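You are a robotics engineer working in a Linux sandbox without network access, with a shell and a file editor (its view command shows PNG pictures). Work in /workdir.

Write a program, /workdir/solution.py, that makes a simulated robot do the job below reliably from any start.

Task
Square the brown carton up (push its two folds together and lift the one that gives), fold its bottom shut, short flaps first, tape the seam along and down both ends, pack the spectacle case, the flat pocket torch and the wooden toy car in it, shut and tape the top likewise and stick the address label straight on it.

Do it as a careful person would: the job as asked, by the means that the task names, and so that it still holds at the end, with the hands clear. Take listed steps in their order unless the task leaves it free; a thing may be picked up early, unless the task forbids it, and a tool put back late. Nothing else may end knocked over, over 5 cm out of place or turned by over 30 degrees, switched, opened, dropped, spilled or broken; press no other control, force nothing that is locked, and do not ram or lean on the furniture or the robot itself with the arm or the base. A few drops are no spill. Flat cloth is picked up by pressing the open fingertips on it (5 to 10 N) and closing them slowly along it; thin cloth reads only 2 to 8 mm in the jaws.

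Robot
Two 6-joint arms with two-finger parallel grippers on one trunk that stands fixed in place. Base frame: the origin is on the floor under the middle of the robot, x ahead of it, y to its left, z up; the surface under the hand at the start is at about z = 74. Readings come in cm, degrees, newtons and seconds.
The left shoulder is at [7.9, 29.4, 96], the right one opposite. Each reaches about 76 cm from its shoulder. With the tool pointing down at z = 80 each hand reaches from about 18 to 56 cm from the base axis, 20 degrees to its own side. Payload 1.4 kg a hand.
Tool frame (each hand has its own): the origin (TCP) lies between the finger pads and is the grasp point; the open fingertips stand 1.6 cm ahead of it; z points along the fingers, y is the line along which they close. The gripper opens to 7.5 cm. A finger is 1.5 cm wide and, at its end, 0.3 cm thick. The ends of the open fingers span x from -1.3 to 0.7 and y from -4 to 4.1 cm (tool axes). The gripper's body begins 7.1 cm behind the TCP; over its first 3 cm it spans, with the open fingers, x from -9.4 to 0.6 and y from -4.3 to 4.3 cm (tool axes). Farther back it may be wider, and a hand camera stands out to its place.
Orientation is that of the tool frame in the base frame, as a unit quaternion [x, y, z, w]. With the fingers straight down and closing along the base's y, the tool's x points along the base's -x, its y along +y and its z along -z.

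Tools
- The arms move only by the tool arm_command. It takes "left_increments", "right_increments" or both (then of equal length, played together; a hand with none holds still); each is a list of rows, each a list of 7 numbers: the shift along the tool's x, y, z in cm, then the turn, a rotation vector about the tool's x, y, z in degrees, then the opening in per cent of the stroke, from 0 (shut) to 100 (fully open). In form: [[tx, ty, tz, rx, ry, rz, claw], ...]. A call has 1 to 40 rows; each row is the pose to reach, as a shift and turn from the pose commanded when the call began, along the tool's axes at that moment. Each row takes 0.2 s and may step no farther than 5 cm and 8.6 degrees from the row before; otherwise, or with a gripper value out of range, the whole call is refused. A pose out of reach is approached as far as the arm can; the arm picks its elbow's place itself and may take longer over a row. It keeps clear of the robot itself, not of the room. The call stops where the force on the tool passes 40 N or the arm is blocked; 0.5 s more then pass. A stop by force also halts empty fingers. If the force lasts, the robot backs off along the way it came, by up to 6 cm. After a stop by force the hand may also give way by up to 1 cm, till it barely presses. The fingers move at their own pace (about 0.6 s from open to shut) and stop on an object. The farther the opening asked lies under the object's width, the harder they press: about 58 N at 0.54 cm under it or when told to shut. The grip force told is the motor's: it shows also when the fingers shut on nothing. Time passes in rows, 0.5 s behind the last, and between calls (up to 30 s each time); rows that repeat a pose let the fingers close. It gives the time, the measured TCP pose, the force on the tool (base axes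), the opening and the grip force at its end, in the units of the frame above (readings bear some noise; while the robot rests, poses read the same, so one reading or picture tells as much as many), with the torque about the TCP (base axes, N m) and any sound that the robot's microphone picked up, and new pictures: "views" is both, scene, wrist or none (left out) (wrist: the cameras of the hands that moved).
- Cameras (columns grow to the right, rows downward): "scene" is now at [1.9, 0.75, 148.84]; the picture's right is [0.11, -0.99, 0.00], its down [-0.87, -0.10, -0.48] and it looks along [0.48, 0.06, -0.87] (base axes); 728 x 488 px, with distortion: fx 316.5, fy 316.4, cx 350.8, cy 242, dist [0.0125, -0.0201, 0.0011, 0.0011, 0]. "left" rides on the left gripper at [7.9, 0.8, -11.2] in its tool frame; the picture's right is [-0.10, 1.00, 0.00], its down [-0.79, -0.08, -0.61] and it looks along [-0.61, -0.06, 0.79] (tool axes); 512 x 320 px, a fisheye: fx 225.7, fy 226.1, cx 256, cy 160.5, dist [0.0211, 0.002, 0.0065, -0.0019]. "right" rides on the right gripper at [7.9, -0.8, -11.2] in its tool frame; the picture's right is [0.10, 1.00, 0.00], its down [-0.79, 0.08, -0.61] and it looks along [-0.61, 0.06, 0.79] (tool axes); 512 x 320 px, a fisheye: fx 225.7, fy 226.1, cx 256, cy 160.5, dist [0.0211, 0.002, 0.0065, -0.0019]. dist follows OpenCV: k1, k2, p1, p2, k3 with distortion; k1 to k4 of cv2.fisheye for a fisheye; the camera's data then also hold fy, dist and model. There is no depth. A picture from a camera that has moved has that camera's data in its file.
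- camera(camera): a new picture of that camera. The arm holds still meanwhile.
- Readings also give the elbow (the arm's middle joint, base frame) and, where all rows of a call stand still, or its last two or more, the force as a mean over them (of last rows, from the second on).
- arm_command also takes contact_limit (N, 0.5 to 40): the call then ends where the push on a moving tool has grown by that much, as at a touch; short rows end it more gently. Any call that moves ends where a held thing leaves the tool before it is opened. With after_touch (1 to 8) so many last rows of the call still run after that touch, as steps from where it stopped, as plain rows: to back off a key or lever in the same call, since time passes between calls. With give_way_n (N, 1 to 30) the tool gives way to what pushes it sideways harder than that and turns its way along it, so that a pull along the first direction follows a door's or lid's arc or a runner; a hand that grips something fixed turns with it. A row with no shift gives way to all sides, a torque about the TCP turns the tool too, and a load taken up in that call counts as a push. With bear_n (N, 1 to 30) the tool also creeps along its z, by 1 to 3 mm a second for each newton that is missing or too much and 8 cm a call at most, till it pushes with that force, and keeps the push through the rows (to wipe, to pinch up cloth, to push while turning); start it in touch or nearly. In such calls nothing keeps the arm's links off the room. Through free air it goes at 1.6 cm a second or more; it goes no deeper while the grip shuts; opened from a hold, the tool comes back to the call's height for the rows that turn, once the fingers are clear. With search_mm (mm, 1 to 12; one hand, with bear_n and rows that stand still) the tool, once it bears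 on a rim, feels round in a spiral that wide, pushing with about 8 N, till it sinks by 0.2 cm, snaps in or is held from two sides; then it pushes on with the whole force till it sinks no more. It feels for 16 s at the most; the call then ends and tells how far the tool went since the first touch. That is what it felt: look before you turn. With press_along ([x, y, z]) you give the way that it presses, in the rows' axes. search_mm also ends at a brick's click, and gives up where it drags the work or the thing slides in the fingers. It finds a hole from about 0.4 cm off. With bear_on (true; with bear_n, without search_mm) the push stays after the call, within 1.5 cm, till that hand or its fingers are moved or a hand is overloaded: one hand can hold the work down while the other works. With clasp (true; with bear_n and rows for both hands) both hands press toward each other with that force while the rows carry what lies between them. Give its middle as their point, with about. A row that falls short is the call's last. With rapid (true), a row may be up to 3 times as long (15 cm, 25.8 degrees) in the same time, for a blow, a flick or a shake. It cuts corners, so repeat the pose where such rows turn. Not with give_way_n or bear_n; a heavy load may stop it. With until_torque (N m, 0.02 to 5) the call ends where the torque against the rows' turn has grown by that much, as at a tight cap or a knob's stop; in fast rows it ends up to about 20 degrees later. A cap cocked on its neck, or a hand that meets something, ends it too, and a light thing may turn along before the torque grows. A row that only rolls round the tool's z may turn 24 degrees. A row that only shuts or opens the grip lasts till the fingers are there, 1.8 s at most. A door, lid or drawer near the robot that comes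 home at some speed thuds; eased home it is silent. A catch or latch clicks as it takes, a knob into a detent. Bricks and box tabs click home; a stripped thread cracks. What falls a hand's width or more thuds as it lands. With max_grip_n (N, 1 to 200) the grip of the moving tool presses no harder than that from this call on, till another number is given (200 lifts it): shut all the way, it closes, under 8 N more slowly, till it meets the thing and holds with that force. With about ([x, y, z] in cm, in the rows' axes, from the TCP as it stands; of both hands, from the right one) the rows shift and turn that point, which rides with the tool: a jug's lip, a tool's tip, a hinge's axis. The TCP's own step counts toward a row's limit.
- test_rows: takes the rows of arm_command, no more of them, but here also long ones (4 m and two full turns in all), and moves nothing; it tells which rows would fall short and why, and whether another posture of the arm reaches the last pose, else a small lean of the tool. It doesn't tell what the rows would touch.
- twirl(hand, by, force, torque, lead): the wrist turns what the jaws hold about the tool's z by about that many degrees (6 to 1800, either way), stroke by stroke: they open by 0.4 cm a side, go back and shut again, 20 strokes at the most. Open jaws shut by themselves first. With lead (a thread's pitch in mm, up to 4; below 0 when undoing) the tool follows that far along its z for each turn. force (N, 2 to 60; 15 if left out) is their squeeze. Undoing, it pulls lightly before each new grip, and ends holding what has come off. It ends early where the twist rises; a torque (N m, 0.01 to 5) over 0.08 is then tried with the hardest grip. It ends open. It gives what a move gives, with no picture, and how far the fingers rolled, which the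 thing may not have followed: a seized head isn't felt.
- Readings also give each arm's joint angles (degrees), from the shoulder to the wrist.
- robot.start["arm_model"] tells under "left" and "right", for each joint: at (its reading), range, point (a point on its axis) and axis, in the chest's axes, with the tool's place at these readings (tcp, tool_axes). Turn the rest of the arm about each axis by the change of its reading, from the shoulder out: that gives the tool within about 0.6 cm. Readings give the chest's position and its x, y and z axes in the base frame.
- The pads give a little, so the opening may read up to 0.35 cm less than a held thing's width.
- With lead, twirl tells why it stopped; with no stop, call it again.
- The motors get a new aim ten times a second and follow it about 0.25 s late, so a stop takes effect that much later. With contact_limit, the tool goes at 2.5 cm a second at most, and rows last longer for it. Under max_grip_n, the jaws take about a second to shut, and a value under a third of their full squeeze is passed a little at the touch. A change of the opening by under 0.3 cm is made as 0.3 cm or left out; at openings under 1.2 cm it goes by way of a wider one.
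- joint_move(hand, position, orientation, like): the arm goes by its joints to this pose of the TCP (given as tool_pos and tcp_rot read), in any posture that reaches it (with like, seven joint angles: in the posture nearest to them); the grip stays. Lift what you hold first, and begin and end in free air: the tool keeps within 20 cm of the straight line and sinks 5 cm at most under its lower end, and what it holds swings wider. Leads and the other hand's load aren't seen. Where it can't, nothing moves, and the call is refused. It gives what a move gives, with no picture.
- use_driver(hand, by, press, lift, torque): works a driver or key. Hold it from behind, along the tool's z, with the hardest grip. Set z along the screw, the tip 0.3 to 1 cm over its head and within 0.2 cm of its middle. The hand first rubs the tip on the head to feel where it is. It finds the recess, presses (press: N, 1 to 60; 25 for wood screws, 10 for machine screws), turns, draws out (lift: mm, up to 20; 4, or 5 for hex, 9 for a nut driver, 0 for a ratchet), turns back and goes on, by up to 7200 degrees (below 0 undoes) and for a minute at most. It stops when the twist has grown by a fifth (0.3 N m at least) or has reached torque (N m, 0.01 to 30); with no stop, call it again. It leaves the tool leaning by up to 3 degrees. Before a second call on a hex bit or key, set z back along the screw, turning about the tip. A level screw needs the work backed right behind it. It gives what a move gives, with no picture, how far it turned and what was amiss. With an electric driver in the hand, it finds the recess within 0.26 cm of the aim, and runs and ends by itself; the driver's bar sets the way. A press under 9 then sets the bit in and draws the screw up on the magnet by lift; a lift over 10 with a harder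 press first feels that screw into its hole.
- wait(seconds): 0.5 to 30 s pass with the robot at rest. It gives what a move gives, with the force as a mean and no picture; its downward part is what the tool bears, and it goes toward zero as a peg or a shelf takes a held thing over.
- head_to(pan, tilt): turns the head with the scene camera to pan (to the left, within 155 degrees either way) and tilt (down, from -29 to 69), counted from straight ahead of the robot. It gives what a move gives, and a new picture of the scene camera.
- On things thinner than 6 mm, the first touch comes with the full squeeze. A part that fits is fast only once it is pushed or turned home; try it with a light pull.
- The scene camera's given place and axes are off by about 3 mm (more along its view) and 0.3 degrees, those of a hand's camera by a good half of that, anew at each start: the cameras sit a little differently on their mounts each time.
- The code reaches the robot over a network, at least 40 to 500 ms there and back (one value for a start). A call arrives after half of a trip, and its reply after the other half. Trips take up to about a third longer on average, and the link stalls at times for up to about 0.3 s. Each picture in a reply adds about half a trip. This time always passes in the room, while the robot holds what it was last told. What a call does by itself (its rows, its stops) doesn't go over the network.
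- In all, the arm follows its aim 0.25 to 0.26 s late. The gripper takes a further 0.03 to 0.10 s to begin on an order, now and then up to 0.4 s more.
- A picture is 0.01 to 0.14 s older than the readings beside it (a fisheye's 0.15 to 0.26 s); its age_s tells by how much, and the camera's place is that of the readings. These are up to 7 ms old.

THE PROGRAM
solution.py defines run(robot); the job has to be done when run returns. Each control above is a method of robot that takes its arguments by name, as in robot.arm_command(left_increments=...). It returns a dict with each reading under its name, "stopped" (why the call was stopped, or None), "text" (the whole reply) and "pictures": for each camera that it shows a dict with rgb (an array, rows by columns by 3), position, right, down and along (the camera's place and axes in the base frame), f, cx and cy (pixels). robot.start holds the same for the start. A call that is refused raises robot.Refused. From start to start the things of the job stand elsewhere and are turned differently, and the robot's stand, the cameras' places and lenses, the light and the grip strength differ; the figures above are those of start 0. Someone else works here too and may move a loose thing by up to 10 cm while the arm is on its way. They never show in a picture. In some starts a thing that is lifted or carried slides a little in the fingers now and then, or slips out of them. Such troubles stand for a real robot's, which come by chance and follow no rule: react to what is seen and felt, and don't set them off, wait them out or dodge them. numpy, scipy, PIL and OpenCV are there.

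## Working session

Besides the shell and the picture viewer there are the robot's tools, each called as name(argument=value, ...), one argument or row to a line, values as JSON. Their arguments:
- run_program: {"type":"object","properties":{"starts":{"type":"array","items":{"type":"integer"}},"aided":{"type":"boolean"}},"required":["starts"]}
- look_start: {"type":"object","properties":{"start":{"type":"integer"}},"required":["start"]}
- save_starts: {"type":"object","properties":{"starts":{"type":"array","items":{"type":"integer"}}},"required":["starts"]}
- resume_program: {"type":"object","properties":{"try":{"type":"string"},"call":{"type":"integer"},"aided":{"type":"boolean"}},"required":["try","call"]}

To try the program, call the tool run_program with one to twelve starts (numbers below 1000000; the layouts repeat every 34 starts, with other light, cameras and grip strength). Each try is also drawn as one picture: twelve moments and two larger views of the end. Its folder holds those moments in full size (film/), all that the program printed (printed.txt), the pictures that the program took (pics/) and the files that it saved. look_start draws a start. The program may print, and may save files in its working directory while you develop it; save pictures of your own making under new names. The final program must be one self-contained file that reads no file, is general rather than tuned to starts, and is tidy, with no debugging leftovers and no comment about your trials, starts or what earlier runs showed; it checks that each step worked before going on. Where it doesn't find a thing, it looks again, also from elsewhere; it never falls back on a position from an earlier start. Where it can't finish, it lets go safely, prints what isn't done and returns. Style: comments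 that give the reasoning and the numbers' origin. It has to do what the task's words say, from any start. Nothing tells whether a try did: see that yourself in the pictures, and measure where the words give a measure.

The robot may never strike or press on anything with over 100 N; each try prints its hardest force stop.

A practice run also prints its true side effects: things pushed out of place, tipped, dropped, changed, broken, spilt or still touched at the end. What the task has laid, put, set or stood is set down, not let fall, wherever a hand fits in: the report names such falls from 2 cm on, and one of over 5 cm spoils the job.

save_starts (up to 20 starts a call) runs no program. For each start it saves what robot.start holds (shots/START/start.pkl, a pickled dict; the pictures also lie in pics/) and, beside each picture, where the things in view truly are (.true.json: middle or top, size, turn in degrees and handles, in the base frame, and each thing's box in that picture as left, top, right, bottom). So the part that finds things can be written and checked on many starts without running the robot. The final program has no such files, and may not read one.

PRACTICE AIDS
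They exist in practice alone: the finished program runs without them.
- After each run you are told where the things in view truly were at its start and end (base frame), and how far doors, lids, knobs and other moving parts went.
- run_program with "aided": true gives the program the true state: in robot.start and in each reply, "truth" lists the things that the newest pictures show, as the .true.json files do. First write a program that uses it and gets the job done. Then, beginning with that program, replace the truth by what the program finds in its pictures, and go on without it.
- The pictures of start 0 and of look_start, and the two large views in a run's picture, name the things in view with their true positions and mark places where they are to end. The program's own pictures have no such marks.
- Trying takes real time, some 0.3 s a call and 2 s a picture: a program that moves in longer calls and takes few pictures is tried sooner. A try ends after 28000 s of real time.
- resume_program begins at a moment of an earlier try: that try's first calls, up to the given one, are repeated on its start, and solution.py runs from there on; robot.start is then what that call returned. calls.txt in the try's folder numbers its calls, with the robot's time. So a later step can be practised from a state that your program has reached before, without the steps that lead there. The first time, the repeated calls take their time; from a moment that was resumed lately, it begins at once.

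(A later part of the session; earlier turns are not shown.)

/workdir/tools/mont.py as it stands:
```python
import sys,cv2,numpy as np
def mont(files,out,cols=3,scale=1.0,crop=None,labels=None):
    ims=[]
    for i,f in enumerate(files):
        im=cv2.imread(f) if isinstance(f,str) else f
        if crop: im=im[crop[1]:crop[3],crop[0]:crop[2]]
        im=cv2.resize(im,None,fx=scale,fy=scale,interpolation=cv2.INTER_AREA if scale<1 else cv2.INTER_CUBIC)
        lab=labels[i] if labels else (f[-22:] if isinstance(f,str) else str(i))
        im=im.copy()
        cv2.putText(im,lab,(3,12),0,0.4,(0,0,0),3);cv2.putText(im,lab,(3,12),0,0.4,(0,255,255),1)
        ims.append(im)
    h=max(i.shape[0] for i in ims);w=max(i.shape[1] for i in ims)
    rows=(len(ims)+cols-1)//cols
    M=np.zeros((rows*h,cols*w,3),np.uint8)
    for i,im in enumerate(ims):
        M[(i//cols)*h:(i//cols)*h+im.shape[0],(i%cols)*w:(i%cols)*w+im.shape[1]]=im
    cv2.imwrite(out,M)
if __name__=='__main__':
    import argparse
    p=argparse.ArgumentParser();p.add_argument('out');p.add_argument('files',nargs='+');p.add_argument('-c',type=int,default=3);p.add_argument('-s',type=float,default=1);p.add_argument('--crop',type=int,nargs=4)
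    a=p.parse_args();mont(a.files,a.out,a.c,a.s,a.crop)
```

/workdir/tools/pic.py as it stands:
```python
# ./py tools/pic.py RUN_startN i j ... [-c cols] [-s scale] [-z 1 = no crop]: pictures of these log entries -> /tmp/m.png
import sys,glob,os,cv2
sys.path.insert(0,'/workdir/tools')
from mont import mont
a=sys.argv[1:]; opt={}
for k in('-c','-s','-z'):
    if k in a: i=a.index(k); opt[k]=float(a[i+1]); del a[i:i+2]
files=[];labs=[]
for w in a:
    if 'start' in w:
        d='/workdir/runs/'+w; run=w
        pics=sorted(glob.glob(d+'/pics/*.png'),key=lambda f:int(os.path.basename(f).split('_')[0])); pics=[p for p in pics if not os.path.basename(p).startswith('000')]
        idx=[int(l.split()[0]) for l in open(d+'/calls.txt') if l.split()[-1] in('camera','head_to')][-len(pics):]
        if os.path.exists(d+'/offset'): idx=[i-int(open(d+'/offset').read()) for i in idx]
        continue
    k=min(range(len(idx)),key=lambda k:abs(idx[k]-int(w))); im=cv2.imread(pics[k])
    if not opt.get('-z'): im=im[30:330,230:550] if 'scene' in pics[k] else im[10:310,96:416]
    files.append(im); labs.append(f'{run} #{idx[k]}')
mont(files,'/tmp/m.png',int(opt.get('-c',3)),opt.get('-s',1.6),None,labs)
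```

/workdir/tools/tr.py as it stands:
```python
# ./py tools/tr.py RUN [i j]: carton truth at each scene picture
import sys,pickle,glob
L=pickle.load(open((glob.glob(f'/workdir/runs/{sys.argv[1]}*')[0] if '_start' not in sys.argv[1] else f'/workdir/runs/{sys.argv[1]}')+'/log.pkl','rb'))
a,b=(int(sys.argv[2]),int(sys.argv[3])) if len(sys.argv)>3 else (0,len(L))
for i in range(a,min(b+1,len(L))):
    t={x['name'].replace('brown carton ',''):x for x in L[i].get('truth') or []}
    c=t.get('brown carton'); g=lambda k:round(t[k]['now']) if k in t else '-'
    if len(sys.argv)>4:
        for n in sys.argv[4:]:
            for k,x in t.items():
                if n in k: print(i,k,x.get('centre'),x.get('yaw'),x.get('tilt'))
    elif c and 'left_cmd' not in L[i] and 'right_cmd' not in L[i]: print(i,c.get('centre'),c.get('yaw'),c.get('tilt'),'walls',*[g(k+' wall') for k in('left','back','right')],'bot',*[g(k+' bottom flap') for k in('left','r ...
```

```bash
cd /workdir; tools/b2 086 145 148 190; head -c 5000 runs/086_start145/printed.txt
```

```text
-- 145 (L9)
   the carton did not open #439form_carton>square_up x5
   Not done: square the carton up; fold the bottom shut; tape t 
-- 148 (L12)
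   #3  plan -1.6 reach the carton's folds ((28, 10, 0, 0), (20, 0, 0, 0)) l label@7=-1.4 r own@5=0.4 x2
   #119  plan -4.9 stand the carton up (25, 7, -75, 6.2) l work12/ball23@1=-2.5 
   found no way to stand the carton up #121form_carton>stand_up 
   #124  plan -5.0 stand the carton up (25, 7, -75, 6.2) l work12/ball23@1=-2.5 
   found no way to stand the carton up #124form_carton>stand_up 
   #126  plan -5.1 stand the carton up (25, 7, -75, 6.2) l work12/ball23@1=-2.5 
   found no way to stand the carton up #126form_carton>stand_up 
   #128  plan -5.1 stand the carton up (25, 7, -75, 6.2) l work12/ball23@1=-2.5 
   found no way to stand the carton up #128form_carton>stand_up 
   found no way to stand the carton up #130form_carton>stand_up 
   Not done: square the carton up; fold the bottom shut; tape t 
-- 190 (L20)
   cannot get hold of a flap #110form_carton>stand_up>grasp_flap 
   #114  plan -1.2 stand the carton up (25, 6, -65, 6.2) l work12/ball28@1=0.3 
   #114  plan -1.2 stand the carton up (25, 6, -65, 6.2) l own@0=0.1 x2
   #114  plan -1.8 stand the carton up (25, 6, -70, 6.2) l work12/ball28@1=-1.2 
   cannot get hold of a flap #166form_carton>stand_up>grasp_flap 
   #170  plan -1.2 stand the carton up (25, 6, -65, 6.2) l own@0=0.2 x2
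   stopped in row 12  #264shut_end>shut_far_flap>hold_short_flaps x3
   lost sight of the carton #413shut_end>iron_long_flaps>to_bench>slide_to>see_again 
   lost sight of the carton #421take_stock>see_again 
   Not done: fold the bottom shut; tape the bottom; turn the ca 
== survey #3 t9 cpu1
== moved tape gun #16 t61 cpu41
  plan -0.2 slide the carton ((15, 40, 0, 0), (25, 0, 0, 0)) l own@0=0.4 r own@4=1.8
== slide_carton #50 t107 cpu42
   seen [ 35.3 -33.5  74.6] -129 2 moved [-1.2 -0.1] err [ 0.1  0.3 -0. ] 0 true shear [2.0] tilt 0
   seen [ 35.2 -33.8  74.6] -130 2 moved [-0.5 -0.9] err [ 0.1  0.3 -0. ] 0 true shear [2.0] tilt 0
   seen [ 35.1 -34.3  74.6] -130 1 moved [-0.4 -1. ] err [ 0.1  0.2 -0. ] 1 true shear [2.0] tilt 0
   seen [ 35.1 -34.2  74.6] -130 2 moved [-0.4 -0.6] err [ 0.1  0.3 -0. ] 1 true shear [2.0] tilt 0
   seen [ 35.1 -34.3  74.6] -130 1 moved [-0.3 -0.6] err [ 0.1  0.2 -0. ] 1 true shear [2.0] tilt 0
   seen [ 35.1 -34.2  74.6] -130 2 moved [-0.4 -0.6] err [ 0.1  0.3 -0. ] 1 true shear [2.0] tilt 0
   seen [ 35.1 -34.2  74.6] -130 2 moved [-0.3 -0.6] err [ 0.1  0.2 -0. ] 1 true shear [2.0] tilt 0
   seen [ 35.1 -34.2  74.6] -130 2 moved [-0.3 -0.6] err [ 0.1  0.2 -0. ] 1 true shear [2.0] tilt 0
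   seen [ 35.1 -34.3  74.6] -130 2 moved [-0.4 -0.6] err [ 0.1  0.2 -0. ] 1 true shear [2.0] tilt 0
   seen [ 35.1 -34.2  74.6] -130 2 moved [-0.4 -0.6] err [ 0.1  0.3 -0. ] 1 true shear [2.0] tilt 0
   seen [ 35.  -34.5  74.6] -131 2 moved [-0.5 -0.9] err [ 0.1  0.3 -0. ] 0 true shear [2.0] tilt 0
   seen [ 35.  -34.6  74.6] -131 1 moved [-0.3 -0.6] err [ 0.1  0.3 -0. ] 0 true shear [2.0] tilt 0
   seen [ 35.  -34.5  74.6] -131 2 moved [-0.4 -0.6] err [ 0.1  0.3 -0. ] 0 true shear [2.0] tilt 0
   seen [ 35.  -34.6  74.6] -131 1 moved [-0.3 -0.6] err [ 0.1  0.3 -0. ] 0 true shear [2.0] tilt 0
   seen [ 35.  -34.6  74.5] -131 1 moved [-0.4 -0.6] err [ 0.1  0.3 -0. ] 0 true shear [2.0] tilt 0
Trouble: the carton did not open
   at #439  ['form_carton:3086', 'square_up:1805']
   seen [ 35.  -34.5  74.6] -131 2 moved [-0.4 -0.6] err [ 0.1  0.3 -0. ] 0 true shear [2.0] tilt 0
== take_stock #442 t764 cpu139
   seen [ 35.  -34.5  74.6] -131 2 moved [-0.4 -0.6] err [ 0.1  0.3 -0. ] 0 true shear [2.0] tilt 0
   seen [ 35.  -34.5  74.6] -131 2 moved [-0.4 -0.6] err [ 0.1  0.3 -0. ] 0 true shear [2.0] tilt 0
   seen [ 35.  -34.6  74.6] -131 1 moved [-0.3 -0.7] err [ 0.1  0.3 -0. ] 0 true shear [2.0] tilt 0
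   seen [ 35.  -34.5  74.6] -131 2 moved [-0.3 -0.5] err [ 0.1  0.3 -0. ] 0 true shear [2.0] tilt 0
   seen [ 35.  -34.5  74.6] -131 2 moved [-0.3 -0.6] err [ 0.2  0.3 -0. ] 0 true shear [2.0] tilt 0
   seen [ 35.  -34.5  74.6] -131 2 moved [-0.4 -0.5] err [ 0.1  0.3 -0. ] 0 true shear [2.0] tilt 0
   seen [ 35.  -34.5  74.6] -131 2 moved [-0.3 -0.5] err [ 0.2  0.3 -0. ] 0 true shear [2.0] tilt 0
   seen [ 35.  -34.5  74.6] -131 2 moved [-0.3 -0.5] err [ 0.1  0.3 -0. ] 0 true shear [2.0] tilt 0
   seen [ 35.  -34.5  74.6] -131 2 moved [-0.3 -0.6] err [ 0.1  0.3 -0. ] 0 true shear [2.0] tilt 0
   seen [ 35.  -34.6  74.6] -131 1 moved [-0.4 -0.6] err [ 0.1  0.3 -0. ] 0 true shear [2.0] tilt 0
   seen [ 35.  -34.6  74.6] -131 2 moved [-0.3 -0.6] err [ 0.2  0.3 -0. ] 0 true shear [2.0] tilt 0
   seen [ 35.  -34.5  74.6] -131 2 moved [-0.3 -0.6] err [ 0.1  0.3 -0. ] 0 true shear [2.0] tilt 0
   seen [ 34.9 -34.5  74.6] -131 2 moved [-0.4 -0.6] err [ 0.1  0.3 -0. ] 0 true shear [2.0] tilt 0
   seen [ 35.  -34.6  74.5] -131 1 moved [-0.4 -0.6] err [ 0.1  0.3 -0. ] 0 true shear [2.0] tilt 0
   seen [ 35.  -34.6  74.5] -131 1 moved [-0.4 -0.6] err [ 0.1  0.3 -0. ] 0 true shear [2.0] tilt 0
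   seen [ 35.  -34.6  74.6] -131 2 moved [-0.4 -0.6] err [ 0.1  0.3 -0. ] 0 true shear [2.0] tilt 0
Trouble: the carton did not open
   at #903  ['form_carton:3086', 'square_up:1805']
   seen [ 35.  -34.5  74.6] -131 2 moved [-0.4 -0.5] err [ 0.1  0.4 -0. ] 0 true shear [2.0] tilt 0
== take_stock #906 t1485 cpu201
   seen [ 35.  -34.5  74.6] -131 2 moved [-0.4 -0.5] err [ 0.1  0.3 -0. ] 0 true shear [2.0] tilt 0
   seen [ 35.  -34.5  74.6] -131 2 moved [-0.4 -0.6] err [ 0.1  0.3 -0. ] 0 true shear [2.0] tilt 0
   seen [ 35.  -34.6  74.6] -131 2 moved [-0.3 -0.6] err [ 0.2  0.3 -0. ] 0 true shear [2.0] tilt 0
   seen [ 34.9 -34.5  74.6] -131 2 moved [-0.4 -0.6] err [ 0.1  0.3 -0. ] 0 true shear [2.0] tilt 0
   seen [ 35.  -34.5  74.6] -131 2 moved [-0.3 -0.6] err [ 0.1  0.3 -0. ] 0 true shear [2.0] tilt 0
   seen [ 34.9 -34.6  74.6] -131 2 moved [-0.4 -0.6] err [ 0.1  0.3 -0. ] 0 true shear [2.0] tilt 0
   seen [ 34.8 -34.7  74.6] -130 2 moved [-0.5 -0.7] err [ 0.1  0.3 -0. ] 0 true shear [2.0] tilt 0
   seen [ 34.9 -34.7  74.6] -130 2 moved [-0.3 -0.6] err [ 0.1  0.3 -0. ] 0 true shear [2.0] tilt 0
   seen [ 34.9 -34.8  74.5] -130 1 moved [-0.3 -0.6] err [ 0.1  0.3 -0. ] 0 true shear [2.0] tilt 0
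   seen [ 34.9 -34.8  74.5] -130 1 moved [-0.4 -0.7] err [ 0.1  0.3 -0. ] 0 true shear [2.0] tilt 0
   seen [ 34.9 -34.8  74.6] -130 2 moved [-0.4 -0.6] err [ 0.1  0.3 -0. ] 0 true shear [2.0] tilt 0
   seen [ 34.8 -34.7  74.6] -130 2 moved [-0.4 -0.6] err [ 0.1  0.3 -0. ] 0 true shear [2.0] tilt 0
   seen [ 34.9 -34.8  74.5] -130 1 moved [-0.3 -0.7] err [ 0.1  0.3 -0. ] 0 true shear [2.0] tilt 0
```

```bash
cd /workdir; cat tools/lg.py; ./py tools/lg.py 086_start145 52 112
```

```text
# ./py tools/lg.py RUN [i j]: tips, tool z, commands and forces of a run's log
import sys,pickle,glob,numpy as np
exec(open('/workdir/src/geo.py').read()); TIP=vec(-0.3,0,1.6); np.set_printoptions(precision=1,suppress=True,linewidth=200)
L=pickle.load(open((glob.glob(f'/workdir/runs/{sys.argv[1]}*')[0] if '_start' not in sys.argv[1] else f'/workdir/runs/{sys.argv[1]}')+'/log.pkl','rb'))
a,b=(int(sys.argv[2]),int(sys.argv[3])) if len(sys.argv)>3 else (0,len(L))
for i in range(a,min(b+1,len(L))):
    r=L[i]
    for h in HANDS:
        if h+'_cmd' in r:
            T=pose(r[h+'_tool_pos'],Rot.from_quat(r[h+'_tcp_rot']).as_matrix()); C=r[h+'_cmd']; z=T[:3,2]
            print(i,f"t{r['t']:.0f}",h[0],'tip',apply(T,TIP),'lag',apply(T,TIP)-apply(C,TIP),'az %.0f p %.0f'%(bearing(z),90-acos(-z[2])),'y',T[:3,1],'F',np.round(r[h+'_ft_force']),'w',r[h+'_grip_width'],r.get('tag',''))
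53 t116 l tip [  9.7  54.5 102.3] lag [ 0.2  0.1 -0.1] az 80 p 80 y [-1.   0.1 -0. ] F [1. 1. 1.] w 0.0 
54 t118 r tip [  9.5 -54.3 102.5] lag [0.1 0.1 0.2] az -82 p 80 y [1.  0.1 0. ] F [-1.  0.  0.] w 0.0 
56 t156 l tip [ 46.2 -14.4  80.2] lag [-0.1  0.1 -0. ] az -77 p 43 y [ 0.5  0.6 -0.6] F [-3.  2.  1.] w 0.0 
57 t158 r tip [ 19.3 -48.8  80.3] lag [-0.  -0.   0.1] az 52 p 54 y [0.5 0.6 0.6] F [-0.  1.  1.] w 0.0 
59 t160 l tip [ 46.3 -14.5  76.7] lag [-0.   0.1  0.2] az -77 p 43 y [ 0.5  0.6 -0.6] F [0. 0. 0.] w 0.0 
59 t160 r tip [ 19.2 -48.8  76.6] lag [-0.2 -0.   0.2] az 52 p 54 y [0.5 0.6 0.6] F [-0. -1. -0.] w 0.0 
60 t161 l tip [ 46.3 -14.4  76.3] lag [-0.   0.1  0. ] az -78 p 43 y [ 0.5  0.6 -0.6] F [-2.  2.  1.] w 0.0 
60 t161 r tip [ 19.2 -48.7  76.3] lag [-0.2  0.1  0.1] az 52 p 54 y [0.5 0.6 0.6] F [-1.  1.  1.] w 0.0 
61 t162 l tip [ 46.4 -14.5  76. ] lag [0.1 0.1 0.1] az -78 p 43 y [ 0.5  0.6 -0.6] F [-3.  2.  0.] w 0.0 
61 t162 r tip [ 19.3 -48.8  76. ] lag [-0.1 -0.   0.2] az 52 p 54 y [0.5 0.6 0.6] F [-0.  1.  1.] w 0.0 
62 t163 l tip [ 46.4 -14.6  75.7] lag [0.1 0.  0.1] az -78 p 43 y [ 0.5  0.6 -0.6] F [-2.  2.  1.] w 0.0 
62 t163 r tip [ 19.3 -48.8  75.7] lag [-0.1 -0.   0.2] az 52 p 54 y [0.5 0.6 0.6] F [0. 1. 1.] w 0.0 
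63 t164 l tip [ 46.3 -14.6  75.6] lag [0.  0.  0.2] az -78 p 43 y [ 0.5  0.6 -0.6] F [-2.  2.  2.] w 0.0 
63 t164 r tip [ 19.2 -48.8  75.5] lag [-0.2 -0.   0.3] az 52 p 54 y [0.5 0.6 0.6] F [-1.  0.  1.] w 0.0 
64 t165 l tip [ 46.2 -14.7  75.5] lag [-0.1 -0.1  0.5] az -79 p 42 y [ 0.5  0.6 -0.6] F [-3.  3.  3.] w 0.0 
64 t165 r tip [ 19.2 -48.8  75.1] lag [-0.2 -0.   0.2] az 52 p 54 y [0.5 0.6 0.6] F [0. 0. 1.] w 0.0 
65 t166 l tip [ 46.1 -14.7  75.4] lag [-0.2 -0.1  0.7] az -79 p 42 y [ 0.5  0.6 -0.6] F [-4.  6.  8.] w 0.0 
65 t166 r tip [ 19.3 -48.8  75. ] lag [-0.1 -0.   0.4] az 52 p 54 y [0.5 0.6 0.6] F [-2.  0.  5.] w 0.0 
66 t166 l tip [ 46.3 -14.6  75.7] lag [-0. -0. -0.] az -79 p 42 y [ 0.5  0.6 -0.6] F [ 1. -2. -1.] w 0.0 
66 t166 r tip [ 19.4 -48.9  75.6] lag [-0.  -0.1 -0.1] az 51 p 54 y [0.5 0.6 0.6] F [-0. -0. -1.] w 0.0 
67 t168 l tip [ 46.  -14.9  75.9] lag [ 0.1  0.  -0.1] az -78 p 42 y [ 0.5  0.6 -0.6] F [ 2. -1. -1.] w 0.0 
67 t168 r tip [ 19.7 -48.5  76.3] lag [-0.  -0.2 -0. ] az 52 p 54 y [0.5 0.6 0.6] F [-1. -0. -1.] w 0.0 
68 t168 l tip [ 45.8 -15.1  75.9] lag [ 0.1  0.1 -0. ] az -78 p 42 y [ 0.5  0.6 -0.6] F [ 2. -2. -0.] w 0.0 
68 t168 r tip [ 19.7 -48.2  76.2] lag [-0.2 -0.1  0.1] az 53 p 54 y [0.5 0.6 0.6] F [ 0. -1. -1.] w 0.0 
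69 t170 l tip [ 45.6 -15.5  75.8] lag [0.1 0.1 0. ] az -78 p 42 y [ 0.5  0.6 -0.6] F [-0.  2.  0.] w 0.0 
69 t170 r tip [ 20.  -47.8  76.1] lag [-0.2 -0.1  0. ] az 53 p 54 y [0.5 0.6 0.6] F [ 1. -2. -0.] w 0.0 
70 t170 l tip [ 45.3 -15.9  75.8] lag [ 0.1 -0.   0.1] az -78 p 42 y [ 0.5  0.6 -0.6] F [ 0. -0. -0.] w 0.0 
70 t170 r tip [ 20.3 -47.5  76. ] lag [-0.2 -0.1 -0. ] az 53 p 54 y [0.5 0.6 0.6] F [ 1. -1. -1.] w 0.0 
71 t171 l tip [ 45.  -16.2  75.7] lag [0.1 0.1 0. ] az -78 p 42 y [ 0.5  0.6 -0.6] F [ 0. -0.  0.] w 0.0 
71 t171 r tip [ 20.5 -47.   76.1] lag [-0.2 -0.  -0. ] az 53 p 54 y [0.5 0.6 0.6] F [-1. -2. -1.] w 0.0 
72 t172 l tip [ 44.8 -16.4  75.7] lag [0.3 0.3 0. ] az -78 p 42 y [ 0.5  0.6 -0.6] F [2. 1. 1.] w 0.0 
72 t172 r tip [ 20.9 -46.7  76.1] lag [-0.1 -0.  -0. ] az 53 p 54 y [0.5 0.6 0.6] F [ 0. -0. -1.] w 0.0 
73 t173 l tip [ 44.6 -16.7  75.8] lag [0.3 0.3 0. ] az -78 p 43 y [ 0.5  0.6 -0.6] F [2. 2. 4.] w 0.0 
73 t173 r tip [ 21.2 -46.4  76.2] lag [-0.1 -0.1  0.1] az 53 p 54 y [0.5 0.6 0.6] F [ 0. -1. -1.] w 0.0 
74 t174 l tip [ 44.1 -17.2  75.8] lag [0.1 0.1 0.1] az -78 p 43 y [ 0.5  0.6 -0.6] F [ 2. -1.  0.] w 0.0 
74 t174 r tip [ 21.4 -46.1  76. ] lag [-0.1 -0.1 -0. ] az 53 p 54 y [0.5 0.6 0.6] F [-1. -2. -1.] w 0.0 
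75 t175 l tip [ 43.7 -17.5  75.8] lag [-0.   0.1  0.1] az -78 p 43 y [ 0.5  0.6 -0.6] F [ 1. -1.  0.] w 0.0 
75 t175 r tip [ 21.7 -45.7  76.1] lag [-0.2 -0.1 -0. ] az 53 p 54 y [0.5 0.6 0.6] F [ 0. -2. -2.] w 0.0 
76 t176 l tip [ 43.7 -17.9  75.8] lag [0.2 0.1 0.1] az -78 p 42 y [ 0.5  0.6 -0.6] F [-4.  3.  2.] w 0.0 
76 t176 r tip [ 22.  -45.3  76.1] lag [-0.1 -0.  -0. ] az 53 p 54 y [0.5 0.6 0.6] F [ 1. -1. -1.] w 0.0 
77 t177 l tip [ 43.5 -18.3  75.9] lag [0.3 0.1 0.3] az -78 p 42 y [ 0.5  0.6 -0.6] F [-1.  3.  2.] w 0.0 
77 t177 r tip [ 22.2 -45.   76.1] lag [-0.2 -0.1  0. ] az 53 p 54 y [0.5 0.6 0.6] F [-1. -2. -1.] w 0.0 
78 t179 l tip [ 45.4 -15.9  82.8] lag [ 0.  -0.  -0.1] az -77 p 43 y [ 0.5  0.6 -0.6] F [ 1.  0. -3.] w 0.0 
78 t179 r tip [ 20.6 -47.3  83.1] lag [0.2 0.  0. ] az 53 p 54 y [0.5 0.6 0.6] F [ 0. -1. -1.] w 0.0 
80 t186 l tip [  9.7  54.7 102.4] lag [0.3 0.4 0.1] az 81 p 80 y [-1.   0.1 -0. ] F [1. 1. 1.] w 0.0 
81 t189 r tip [  9.6 -54.2 102.4] lag [0.1 0.2 0.1] az -80 p 80 y [1.  0.1 0. ] F [-0.  0. -2.] w 0.0 
83 t197 l tip [ 46.4 -15.   80.4] lag [ 0.1 -0.1  0.2] az -78 p 43 y [ 0.5  0.6 -0.6] F [-1.  1.  1.] w 0.0 
84 t200 r tip [ 18.8 -49.1  80.5] lag [-0.3 -0.1  0.3] az 51 p 54 y [0.5 0.6 0.6] F [ 0. -1.  0.] w 0.0 
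86 t202 l tip [ 46.3 -14.8  76.6] lag [0.1 0.1 0.2] az -78 p 43 y [ 0.5  0.6 -0.6] F [ 0. -0.  1.] w 0.0 
86 t202 r tip [ 19.2 -48.8  76.3] lag [-0.1  0.1  0.1] az 52 p 54 y [0.5 0.6 0.6] F [-0.  0.  1.] w 0.0 
87 t203 l tip [ 46.2 -14.8  76.2] lag [0.  0.  0.1] az -78 p 43 y [ 0.5  0.6 -0.6] F [-2.  3.  1.] w 0.0 
87 t203 r tip [ 19.2 -48.8  76. ] lag [-0.1  0.1  0.1] az 52 p 54 y [0.5 0.6 0.6] F [-0.  1.  1.] w 0.0 
88 t204 l tip [ 46.3 -14.8  75.8] lag [0.1 0.1 0. ] az -78 p 43 y [ 0.5  0.6 -0.6] F [-2.  1.  1.] w 0.0 
88 t204 r tip [ 19.3 -48.8  75.8] lag [-0.1  0.   0.2] az 52 p 54 y [0.5 0.6 0.6] F [-1. -1. -0.] w 0.0 
89 t204 l tip [ 46.3 -14.8  75.6] lag [0.1 0.1 0.1] az -78 p 43 y [ 0.5  0.6 -0.6] F [-1.  2.  2.] w 0.0 
89 t204 r tip [ 19.2 -48.8  75.5] lag [-0.1 -0.   0.2] az 52 p 54 y [0.5 0.6 0.6] F [-0.  1.  1.] w 0.0 
90 t205 l tip [ 46.2 -14.9  75.5] lag [-0.1 -0.1  0.3] az -79 p 42 y [ 0.5  0.6 -0.6] F [-3.  3.  4.] w 0.0 
90 t205 r tip [ 19.2 -48.9  75.1] lag [-0.1 -0.   0.1] az 52 p 54 y [0.5 0.6 0.6] F [-0.  2.  1.] w 0.0 
91 t206 l tip [ 46.1 -15.   75.5] lag [-0.1 -0.1  0.6] az -80 p 42 y [ 0.5  0.6 -0.6] F [-4.  5.  6.] w 0.0 
91 t206 r tip [ 19.2 -48.9  75. ] lag [-0.1 -0.   0.3] az 52 p 54 y [0.5 0.6 0.6] F [ 0. -0.  4.] w 0.0 
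92 t207 r tip [ 19.2 -48.8  74.9] lag [-0.1  0.   0.5] az 52 p 54 y [0.5 0.6 0.6] F [-2. -2.  6.] w 0.0 
93 t208 r tip [ 19.2 -48.8  74.8] lag [-0.2  0.1  0.7] az 52 p 53 y [0.5 0.6 0.6] F [-3. -3. 13.] w 0.0 
94 t209 l tip [ 46.  -14.8  75.8] lag [-0.2  0.  -0.1] az -79 p 42 y [ 0.5  0.6 -0.6] F [ 3. -2. -2.] w 0.0 
94 t209 r tip [ 19.2 -48.8  75.2] lag [-0.1  0.   0.1] az 51 p 54 y [0.5 0.6 0.6] F [ 1. -1. -0.] w 0.0 
95 t210 l tip [ 46.  -15.4  76.2] lag [0.  0.  0.1] az -79 p 42 y [ 0.5  0.6 -0.6] F [ 4. -2. -1.] w 0.0 
95 t210 r tip [ 19.4 -48.6  76.1] lag [-0.  -0.1  0.1] az 51 p 54 y [0.5 0.6 0.6] F [-0. -2. -1.] w 0.0 
96 t211 l tip [ 45.7 -15.6  76. ] lag [-0.   0.   0.3] az -79 p 42 y [ 0.5  0.6 -0.6] F [-1.  1.  1.] w 0.0 
96 t211 r tip [ 19.5 -48.4  75.9] lag [-0.1 -0.2  0.3] az 52 p 54 y [0.5 0.6 0.6] F [-0. -1.  1.] w 0.0 
97 t212 l tip [ 45.4 -16.   75.7] lag [-0.1  0.   0.1] az -79 p 42 y [ 0.5  0.6 -0.6] F [-2.  3.  1.] w 0.0 
97 t212 r tip [ 19.7 -48.2  75.7] lag [-0.2 -0.2  0.2] az 52 p 54 y [0.5 0.6 0.6] F [0. 0. 0.] w 0.0 
98 t213 l tip [ 45.2 -16.3  75.7] lag [-0.   0.   0.1] az -79 p 42 y [ 0.5  0.6 -0.6] F [-2.  1.  0.] w 0.0 
98 t213 r tip [ 20.  -47.7  75.6] lag [-0.2 -0.1  0.1] az 52 p 54 y [0.5 0.6 0.6] F [ 0. -1. -2.] w 0.0 
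99 t214 l tip [ 45.  -16.7  75.8] lag [ 0.1 -0.   0.1] az -79 p 42 y [ 0.5  0.6 -0.6] F [-2.  2.  1.] w 0.0 
99 t214 r tip [ 20.3 -47.3  75.7] lag [-0.2 -0.1  0.1] az 52 p 54 y [0.5 0.6 0.6] F [-1. -2. -0.] w 0.0 
100 t215 l tip [ 44.7 -17.1  75.8] lag [ 0.1 -0.   0.1] az -79 p 42 y [ 0.5  0.6 -0.6] F [-2.  2.  0.] w 0.0 
100 t215 r tip [ 20.6 -47.   75.7] lag [-0.2 -0.1  0. ] az 52 p 54 y [0.5 0.6 0.6] F [ 0. -2. -1.] w 0.0 
101 t216 l tip [ 44.4 -17.3  75.8] lag [0.1 0.1 0.1] az -79 p 43 y [ 0.5  0.6 -0.6] F [2. 1. 0.] w 0.0 
101 t216 r tip [ 20.9 -46.6  75.7] lag [-0.1 -0.1  0. ] az 52 p 54 y [0.5 0.6 0.6] F [-1. -2.  0.] w 0.0 
102 t217 l tip [ 44.2 -17.6  75.8] lag [0.2 0.2 0. ] az -79 p 43 y [ 0.5  0.6 -0.6] F [ 2. -0.  0.] w 0.0 
102 t217 r tip [ 21.3 -46.2  75.7] lag [-0.  -0.1 -0. ] az 52 p 54 y [0.5 0.6 0.6] F [ 1. -2. -1.] w 0.0 
103 t218 l tip [ 43.8 -18.   75.8] lag [0.  0.1 0. ] az -79 p 43 y [ 0.5  0.6 -0.6] F [ 1. -1. -1.] w 0.0 
103 t218 r tip [ 21.5 -45.8  75.8] lag [-0.1 -0.   0. ] az 52 p 54 y [0.5 0.6 0.6] F [-1. -2. -0.] w 0.0 
104 t218 l tip [ 43.7 -18.2  75.8] lag [0.2 0.3 0. ] az -79 p 43 y [ 0.5  0.6 -0.6] F [3. 2. 3.] w 0.0 
104 t218 r tip [ 21.6 -45.6  75.7] lag [-0.3 -0.1  0. ] az 52 p 54 y [0.5 0.6 0.6] F [ 1. -1. -0.] w 0.0 
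105 t219 l tip [ 43.5 -18.7  75.9] lag [0.2 0.1 0.1] az -78 p 43 y [ 0.5  0.6 -0.6] F [-1.  4.  1.] w 0.0 
105 t219 r tip [ 22.  -45.4  75.6] lag [-0.1 -0.3 -0.1] az 51 p 54 y [0.5 0.6 0.6] F [-2. -2. -2.] w 0.0 
106 t221 l tip [ 45.7 -16.3  82.7] lag [ 0.3  0.  -0.2] az -78 p 43 y [ 0.5  0.6 -0.6] F [-1. -0. -0.] w 0.0 
106 t221 r tip [ 20.1 -47.7  82.6] lag [ 0.  0. -0.] az 51 p 54 y [0.5 0.6 0.6] F [-0. -0. -1.] w 0.0 
108 t228 l tip [  9.4  54.6 102.1] lag [ 0.   0.2 -0.3] az 80 p 80 y [-1.   0.1 -0. ] F [-0. -0. -0.] w 0.0 
109 t231 r tip [  9.6 -54.3 102.2] lag [ 0.1  0.  -0.2] az -82 p 80 y [ 1.   0.1 -0. ] F [-1. -1. -1.] w 0.0 
111 t239 l tip [ 46.8 -15.4  80.3] lag [0.3 0.  0.1] az -79 p 43 y [ 0.5  0.6 -0.6] F [-5.  4.  1.] w 0.0 
112 t242 r tip [ 18.6 -49.4  80.7] lag [-0.3 -0.2  0.5] az 51 p 54 y [0.5 0.6 0.6] F [-1.  1.  0.] w 0.0 
```

```bash
cd /workdir; ./py tools/pic.py 086_start145 58 -c 1 -s 2; ls runs/086_start145/film; ./py tools/tr.py 086_start145 58 58 | cut -c1-600; ./py tools/lg.py 086_start145 18 50 | cut -c1-110
```

```text
00_0s.png
01_2588s.png
02_2909s.png
03_3211s.png
04_3354s.png
05_3505s.png
06_3622s.png
07_3752s.png
08_3796s.png
09_3851s.png
10_3885s.png
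11_3920s.png
58 [40.2, -27.6, 74.2] -129.0 0 walls 2 178 2 bot 0 - 0 0 top 0 0 0 0 
18 t71 r tip [ 35.9 -40.   80.3] lag [-0.  -0.3  0.1] az 93 p 65 y [-0.   0.9  0.4] F [1. 0. 0.] w 0.0 
20 t73 l tip [33.9  3.8 76.4] lag [-0.1 -0.  -0.1] az -20 p 48 y [-0.1  0.9 -0.4] F [0. 0. 2.] w 0.0 
20 t73 r tip [ 35.9 -39.6  76.6] lag [-0.1 -0.2  0.1] az 92 p 65 y [-0.   0.9  0.4] F [ 1. -0. -0.] w 0.0 
21 t74 l tip [33.9  3.8 76.2] lag [-0.1 -0.  -0. ] az -20 p 48 y [-0.1  0.9 -0.4] F [ 0. -0.  2.] w 0.0 
21 t74 r tip [ 35.9 -39.5  76.3] lag [-0.1 -0.2  0.1] az 93 p 65 y [-0.   0.9  0.4] F [-2.  1.  0.] w 0.0 
22 t75 l tip [33.9  3.9 75.8] lag [-0.1  0.  -0.1] az -20 p 48 y [-0.1  0.9 -0.4] F [-0.  0.  2.] w 0.0 
22 t75 r tip [ 35.9 -39.6  76. ] lag [-0.1 -0.2  0.1] az 92 p 65 y [-0.   0.9  0.4] F [ 0. -0.  1.] w 0.0 
23 t76 l tip [33.9  3.9 75.7] lag [-0.1  0.   0.1] az -20 p 48 y [-0.1  0.9 -0.4] F [-8.  8. 20.] w 0.0 
23 t76 r tip [ 35.9 -39.5  75.8] lag [-0.1 -0.2  0.2] az 92 p 65 y [-0.   0.9  0.4] F [-0.  0.  1.] w 0.0 
24 t77 r tip [ 35.9 -39.5  75.5] lag [-0.  -0.2  0.3] az 93 p 65 y [-0.   0.9  0.4] F [-1.  1. -0.] w 0.0 
25 t78 r tip [ 35.9 -39.6  75.1] lag [-0.  -0.2  0.2] az 92 p 65 y [-0.   0.9  0.4] F [-2.  1. -0.] w 0.0 
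26 t79 r tip [ 36.  -39.6  74.8] lag [ 0.  -0.2  0.1] az 93 p 65 y [-0.   0.9  0.4] F [-1. -0.  1.] w 0.0 
27 t80 r tip [ 36.  -39.6  74.5] lag [ 0.  -0.2  0.2] az 93 p 65 y [-0.   0.9  0.4] F [-2.  0.  4.] w 0.0 
28 t80 r tip [ 36.  -39.6  74.5] lag [ 0.1 -0.2  0.5] az 93 p 65 y [-0.   0.9  0.4] F [-0. -1.  8.] w 0.0 
29 t81 l tip [34.   3.8 76.4] lag [ 0.1 -0.1 -0.2] az -20 p 48 y [-0.1  0.9 -0.4] F [ 0. -0. -1.] w 0.0 
29 t81 r tip [ 35.9 -39.5  75. ] lag [-0.1 -0.1 -0. ] az 93 p 65 y [-0.   0.9  0.4] F [ 2. -1. -1.] w 0.0 
30 t82 l tip [34.2  3.3 76.5] lag [ 0.1 -0.   0.1] az -20 p 47 y [-0.1  0.9 -0.4] F [1. 1. 0.] w 0.0 
30 t82 r tip [ 35.9 -39.2  75.3] lag [ 0.  -0.1 -0.1] az 93 p 65 y [-0.   0.9  0.4] F [ 2. -2. -1.] w 0.0 
31 t83 l tip [34.   3.1 75.9] lag [-0.   0.1 -0.1] az -20 p 48 y [-0.1  0.9 -0.4] F [-1.  1.  2.] w 0.0 
31 t83 r tip [ 35.8 -38.9  75.2] lag [-0.1 -0.1  0. ] az 93 p 65 y [-0.   0.9  0.4] F [-2.  0. -0.] w 0.0 
32 t84 l tip [34.2  2.4 76.2] lag [ 0.1 -0.1  0.1] az -20 p 47 y [-0.1  0.9 -0.4] F [-1.  1.  2.] w 0.0 
32 t84 r tip [ 35.7 -38.4  75.1] lag [-0.2 -0.1 -0. ] az 93 p 65 y [-0.   0.9  0.4] F [ 1. -1. -1.] w 0.0 
33 t85 l tip [34.2  2.  76.2] lag [ 0.1 -0.1  0.2] az -20 p 47 y [-0.1  0.9 -0.4] F [-0.  2.  2.] w 0.0 
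33 t85 r tip [ 35.8 -38.   75.2] lag [-0.1 -0.1  0. ] az 93 p 65 y [-0.   0.9  0.4] F [ 1. -0. -0.] w 0.0 
34 t86 l tip [34.2  1.5 76. ] lag [ 0.  -0.2  0.2] az -21 p 47 y [-0.1  0.9 -0.4] F [-1.  2.  1.] w 0.0 
34 t86 r tip [ 35.7 -37.5  75.1] lag [-0.2 -0.1 -0. ] az 93 p 65 y [-0.   0.9  0.4] F [-1.  0. -0.] w 0.0 
35 t87 l tip [34.2  1.  76.1] lag [ 0.  -0.1  0.3] az -21 p 47 y [-0.1  0.9 -0.4] F [0. 0. 1.] w 0.0 
35 t87 r tip [ 35.6 -37.2  75.1] lag [-0.2 -0.2  0. ] az 93 p 65 y [-0.   0.9  0.4] F [ 2. -1. -1.] w 0.0 
36 t88 l tip [34.2  0.6 75.9] lag [-0.  -0.1  0.1] az -21 p 47 y [-0.1  0.9 -0.4] F [-0.  1.  1.] w 0.0 
36 t88 r tip [ 35.8 -36.8  75. ] lag [ 0.  -0.2 -0. ] az 93 p 65 y [-0.   0.9  0.4] F [ 0. -0. -0.] w 0.0 
37 t89 l tip [34.2  0.2 76. ] lag [ 0.  -0.1  0.1] az -21 p 47 y [-0.1  0.9 -0.4] F [-1.  2. -0.] w 0.0 
37 t89 r tip [ 35.7 -36.3  75. ] lag [-0.1 -0.2 -0.1] az 93 p 65 y [-0.   0.9  0.4] F [ 1. -0. -0.] w 0.0 
38 t90 l tip [34.2 -0.  75.9] lag [-0.   0.1  0. ] az -20 p 48 y [-0.1  0.9 -0.4] F [-0.  1.  1.] w 0.0 
38 t90 r tip [ 35.8 -35.9  75.1] lag [ 0.  -0.3 -0.1] az 92 p 65 y [-0.   0.9  0.4] F [ 1. -2. -1.] w 0.0 
39 t90 l tip [34.2 -0.  75.9] lag [-0.1  0.6 -0.1] az -19 p 48 y [-0.1  0.9 -0.4] F [-2.  3.  3.] w 0.0 
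39 t90 r tip [ 36.  -35.8  74.9] lag [ 0.3 -0.6 -0.2] az 92 p 66 y [-0.1  0.9  0.4] F [-2. -2.  0.] w 0.0 
40 t92 l tip [34.3 -0.1 76.2] lag [-0.1  1.4 -0.8] az -20 p 48 y [-0.1  0.9 -0.4] F [ 1.  2. -2.] w 0.0 
40 t92 r tip [ 35.8 -35.7  75.4] lag [ 0.4 -0.9 -0.3] az 92 p 65 y [-0.   0.9  0.4] F [-1. -1.  0.] w 0.0 
41 t93 l tip [35.9 -2.1 76.3] lag [-0.   1.1 -0.5] az -25 p 47 y [-0.1  0.9 -0.4] F [-2.  4.  0.] w 0.0 
41 t93 r tip [ 34.3 -37.6  75.1] lag [ 0.2 -1.  -0.3] az 88 p 65 y [0.  0.9 0.4] F [ 1. -4. -2.] w 0.0 
42 t95 l tip [37.5 -4.1 76.1] lag [ 0.1  1.  -0.5] az -30 p 47 y [ 0.   0.9 -0.4] F [-2.  4.  2.] w 0.0 
42 t95 r tip [ 32.8 -39.1  75. ] lag [-0.  -0.9 -0.4] az 85 p 65 y [0.1 0.9 0.4] F [ 1. -3. -0.] w 0.0 
43 t96 l tip [38.9 -6.1 76.2] lag [ 0.2  0.9 -0.3] az -35 p 47 y [ 0.1  0.9 -0.4] F [-1.  3.  0.] w 0.0 
43 t96 r tip [ 31.6 -40.6  75.2] lag [-0.  -0.8 -0.4] az 79 p 64 y [0.2 0.9 0.4] F [ 0. -2. -1.] w 0.0 
44 t98 l tip [40.5 -8.3 76. ] lag [ 0.3  0.8 -0.3] az -40 p 47 y [ 0.2  0.9 -0.4] F [-2.  3.  0.] w 0.0 
44 t98 r tip [ 30.3 -41.9  75.2] lag [-0.1 -0.7 -0.3] az 74 p 64 y [0.3 0.9 0.4] F [-1. -1. -0.] w 0.0 
45 t99 l tip [ 41.8 -10.6  76.1] lag [ 0.3  0.7 -0.2] az -45 p 47 y [ 0.2  0.9 -0.4] F [-1.  3.  1.] w 0.0 
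45 t99 r tip [ 29.1 -43.1  75.1] lag [-0.1 -0.6 -0.4] az 69 p 65 y [0.3 0.8 0.4] F [-0. -2. -0.] w 0.0 
46 t101 l tip [ 43.2 -13.   76. ] lag [ 0.3  0.6 -0.2] az -50 p 47 y [ 0.3  0.9 -0.4] F [-1.  3.  1.] w 0.0 
46 t101 r tip [ 27.7 -44.3  75.3] lag [-0.3 -0.5 -0.2] az 65 p 64 y [0.4 0.8 0.4] F [ 0. -2. -2.] w 0.0 
47 t102 l tip [ 44.6 -15.5  76.2] lag [0.5 0.5 0. ] az -55 p 47 y [ 0.4  0.8 -0.4] F [-2.  4.  1.] w 0.0 
47 t102 r tip [ 26.7 -45.3  75.3] lag [-0.2 -0.4 -0. ] az 61 p 64 y [0.5 0.8 0.4] F [-0. -0.  0.] w 0.0 
48 t104 l tip [ 46.  -18.2  76.2] lag [0.7 0.3 0.2] az -60 p 47 y [ 0.4  0.8 -0.4] F [-3.  4.  0.] w 0.0 
48 t104 r tip [ 25.6 -46.2  75.3] lag [-0.2 -0.3  0.1] az 56 p 63 y [0.5 0.7 0.4] F [ 1. -1.  1.] w 0.0 
49 t106 l tip [ 47.3 -20.9  76.2] lag [0.7 0.3 0.4] az -64 p 46 y [ 0.5  0.7 -0.4] F [-2.  4.  2.] w 0.0 
49 t106 r tip [ 24.6 -47.   75. ] lag [-0.3 -0.2 -0.1] az 51 p 63 y [0.6 0.7 0.4] F [-1. -1.  0.] w 0.0 
50 t107 l tip [ 47.5 -20.8  76.1] lag [-0.  -0.5  0.7] az -64 p 46 y [ 0.5  0.8 -0.4] F [-3.  5.  3.] w 0.0 sl
50 t107 r tip [ 24.5 -47.7  75. ] lag [-0.  -0.   0.2] az 51 p 65 y [0.6 0.7 0.4] F [-1.  1. -1.] w 0.0 slide_
```

View /tmp/m.png

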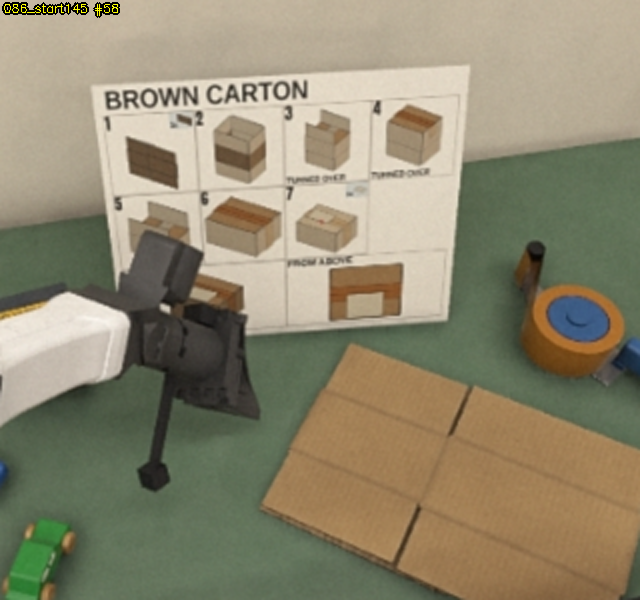

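```bash
cd /workdir; cat tools/pic.py | head -40; ls runs/086_start145/pics | head -20; ls runs/086_start145/pics | wc -l
```

```text
# ./py tools/pic.py RUN_startN i j ... [-c cols] [-s scale] [-z 1 = no crop]: pictures of these log entries -> /tmp/m.png
import sys,glob,os,cv2
sys.path.insert(0,'/workdir/tools')
from mont import mont
a=sys.argv[1:]; opt={}
for k in('-c','-s','-z'):
    if k in a: i=a.index(k); opt[k]=float(a[i+1]); del a[i:i+2]
files=[];labs=[]
for w in a:
    if 'start' in w:
        d='/workdir/runs/'+w; run=w
        pics=sorted(glob.glob(d+'/pics/*.png'),key=lambda f:int(os.path.basename(f).split('_')[0])); pics=[p for p in pics if not os.path.basename(p).startswith('000')]
        idx=[int(l.split()[0]) for l in open(d+'/calls.txt') if l.split()[-1] in('camera','head_to')][-len(pics):]
        if os.path.exists(d+'/offset'): idx=[i-int(open(d+'/offset').read()) for i in idx]
        continue
    k=min(range(len(idx)),key=lambda k:abs(idx[k]-int(w))); im=cv2.imread(pics[k])
    if not opt.get('-z'): im=im[30:330,230:550] if 'scene' in pics[k] else im[10:310,96:416]
    files.append(im); labs.append(f'{run} #{idx[k]}')
mont(files,'/tmp/m.png',int(opt.get('-c',3)),opt.get('-s',1.6),None,labs)
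000_left.json
000_left.png
000_right.json
000_right.png
000_scene.json
000_scene.png
004_scene.json
004_scene.png
007_right.json
007_right.png
025_scene.json
025_scene.png
064_scene.json
064_scene.png
068_scene.json
068_scene.png
072_scene.json
072_scene.png
095_scene.json
095_scene.png
520
```

View /workdir/runs/086_start145/film/05_3505s.png

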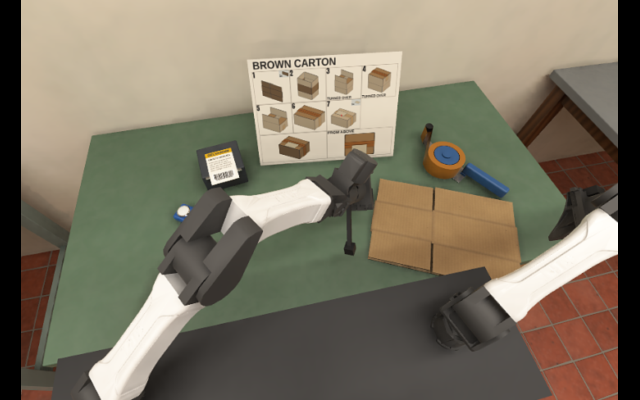

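```bash
cd /workdir; ./py tools/pic.py 086_start145 58 85 -c 1 -s 1.4 -z 1; cat src/model.py | sed -n 1,80p
```

```text
# ---------------------------------------------------------------- shapes
TABLE = 74.0
TIP = vec(-0.3, 0, 1.6)  # middle of the finger ends in the tool frame


class Block:
    """A box in the room: the pose of its middle and its half sizes."""

    def __init__(self, T, size):
        self.T, self.half = T, np.asarray(size, float) / 2

    def distance(self, pts):
        d = np.abs((pts - self.T[:3, 3]) @ self.T[:3, :3]) - self.half
        return np.linalg.norm(np.maximum(d, 0), axis=-1) + np.minimum(d.max(-1), 0)

    def balls(self, radius=1.5):
        """Balls that roughly fill the block."""
        radius = min(radius, *self.half)
        rows = [np.linspace(radius - h, h - radius, int(np.ceil(h / 2))) if h > 2 else [0] for h in self.half]
        middles = apply(self.T, list(itertools.product(*rows)))
        return np.column_stack([middles, np.full(len(middles), radius)])


def filled(blocks):
    return np.vstack([block.balls() for block in blocks])


# The stand with the plate that carries the arms, and the mast of the head. They are measured in the scene picture;
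# the robot keeps another 1.8 cm round the stand.
TRUNK = [Block(pose([4.3, 0, 71.3]), (24, 86, 40)), Block(pose([-3, 0, 120]), (8, 8, 62))]

# Balls round a shoulder and the upper arm that stands on it.
SHOULDER = {hand: np.array([[*(BASE[hand] + up * Z), 6.0] for up in (0, 7)]) for hand in HANDS}

# Balls (x, y, z, radius) that cover a finger, with y counted from its pad, and the rest of a hand.
FINGER = np.array([[0.3, 0.15, 1.35, 0.25], [-1, 0.15, 1.35, 0.25], [0.1, 0.5, -1.5, 0.5], [-3.1, 0.5, -1.5, 0.5],
                   [-1.5, 0.5, -1.5, 0.5], *([x, 0.7, -3.1, 0.7] for x in (-0.1, -1.9, -3.7, -5.5)),
                   *([x, 1.0, -4.8, 1.0] for x in (-0.3, -2.3, -4.4, -6.4)), [-8.4, 1.0, -5.2, 1.0]])
FINGER_ENDS = [i + first for first in (0, len(FINGER)) for i in range(3)]
PALM = np.array([[x, y, -8.3, 1.4] for x in (-0.6, -4.4, -8.2) for y in (-3.1, 0, 3.1)]
                + [[-4.4, 0, -12.5, 3.6], [-4.4, 0, -16.6, 4.0], [3, 0, -11.8, 1.0], [8.2, 0, -11.8, 2.4]])


def balls(hand, q, opening=0.0):
    """Balls that cover the hand and the arm, in the base frame."""
    T, joints = chain(hand, q)
    finger = FINGER + vec(0, opening / 2, 0, 0)
    local = np.vstack([finger, finger * vec(1, -1, 1, 1), PALM])
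    shoulder, elbow, wrist = joints[:3]
    motor = joints[3] + 7 * rot(Z, q[0]) @ rot(Y, sum(q[1:4])) @ Z
    arm = [[*motor, 3.3], [*wrist, 4.5], [*elbow, 5.5]] + [[*(elbow + (wrist - elbow) * t), 4.5] for t in (0.25, 0.5, 0.75)]
    arm += [[*(shoulder + (elbow - shoulder) * t), 4.0] for t in (0.5, 0.75)]
    return np.vstack([np.column_stack([apply(T, local[:, :3]), local[:, 3]]), arm])


def room(b, blocks):
    """Least distance between balls and blocks."""
    return min([(k.distance(b[:, :3]) - b[:, 3]).min() for k in blocks], default=99.0)


def apart(a, b):
    """Least distance between two sets of balls."""
    return (np.linalg.norm(a[:, None, :3] - b[None, :, :3], axis=-1) - a[:, None, 3] - b[None, :, 3]).min()


def between(a, b):
    """Room between two arms, less what the robot itself keeps: 1.5 cm, and 4.8 round an elbow and a square forearm.

    The last 49 balls are the arm's own; any before them cover what it holds, of which the robot knows nothing.
    """
    kept = np.full((len(a), len(b)), 1.5)
    kept[-6:-2] = kept[:, -6:-2] = 3.3
    kept[-6:-2, -49:] = kept[-49:, -6:-2] = 4.8
    return (np.linalg.norm(a[:, None, :3] - b[None, :, :3], axis=-1) - a[:, None, 3] - b[None, :, 3] - kept).min()


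def own_room(hand, b):
    """Distance of the hand and forearm from the trunk and the other shoulder, and of the hand from the arm's own shoulder
```

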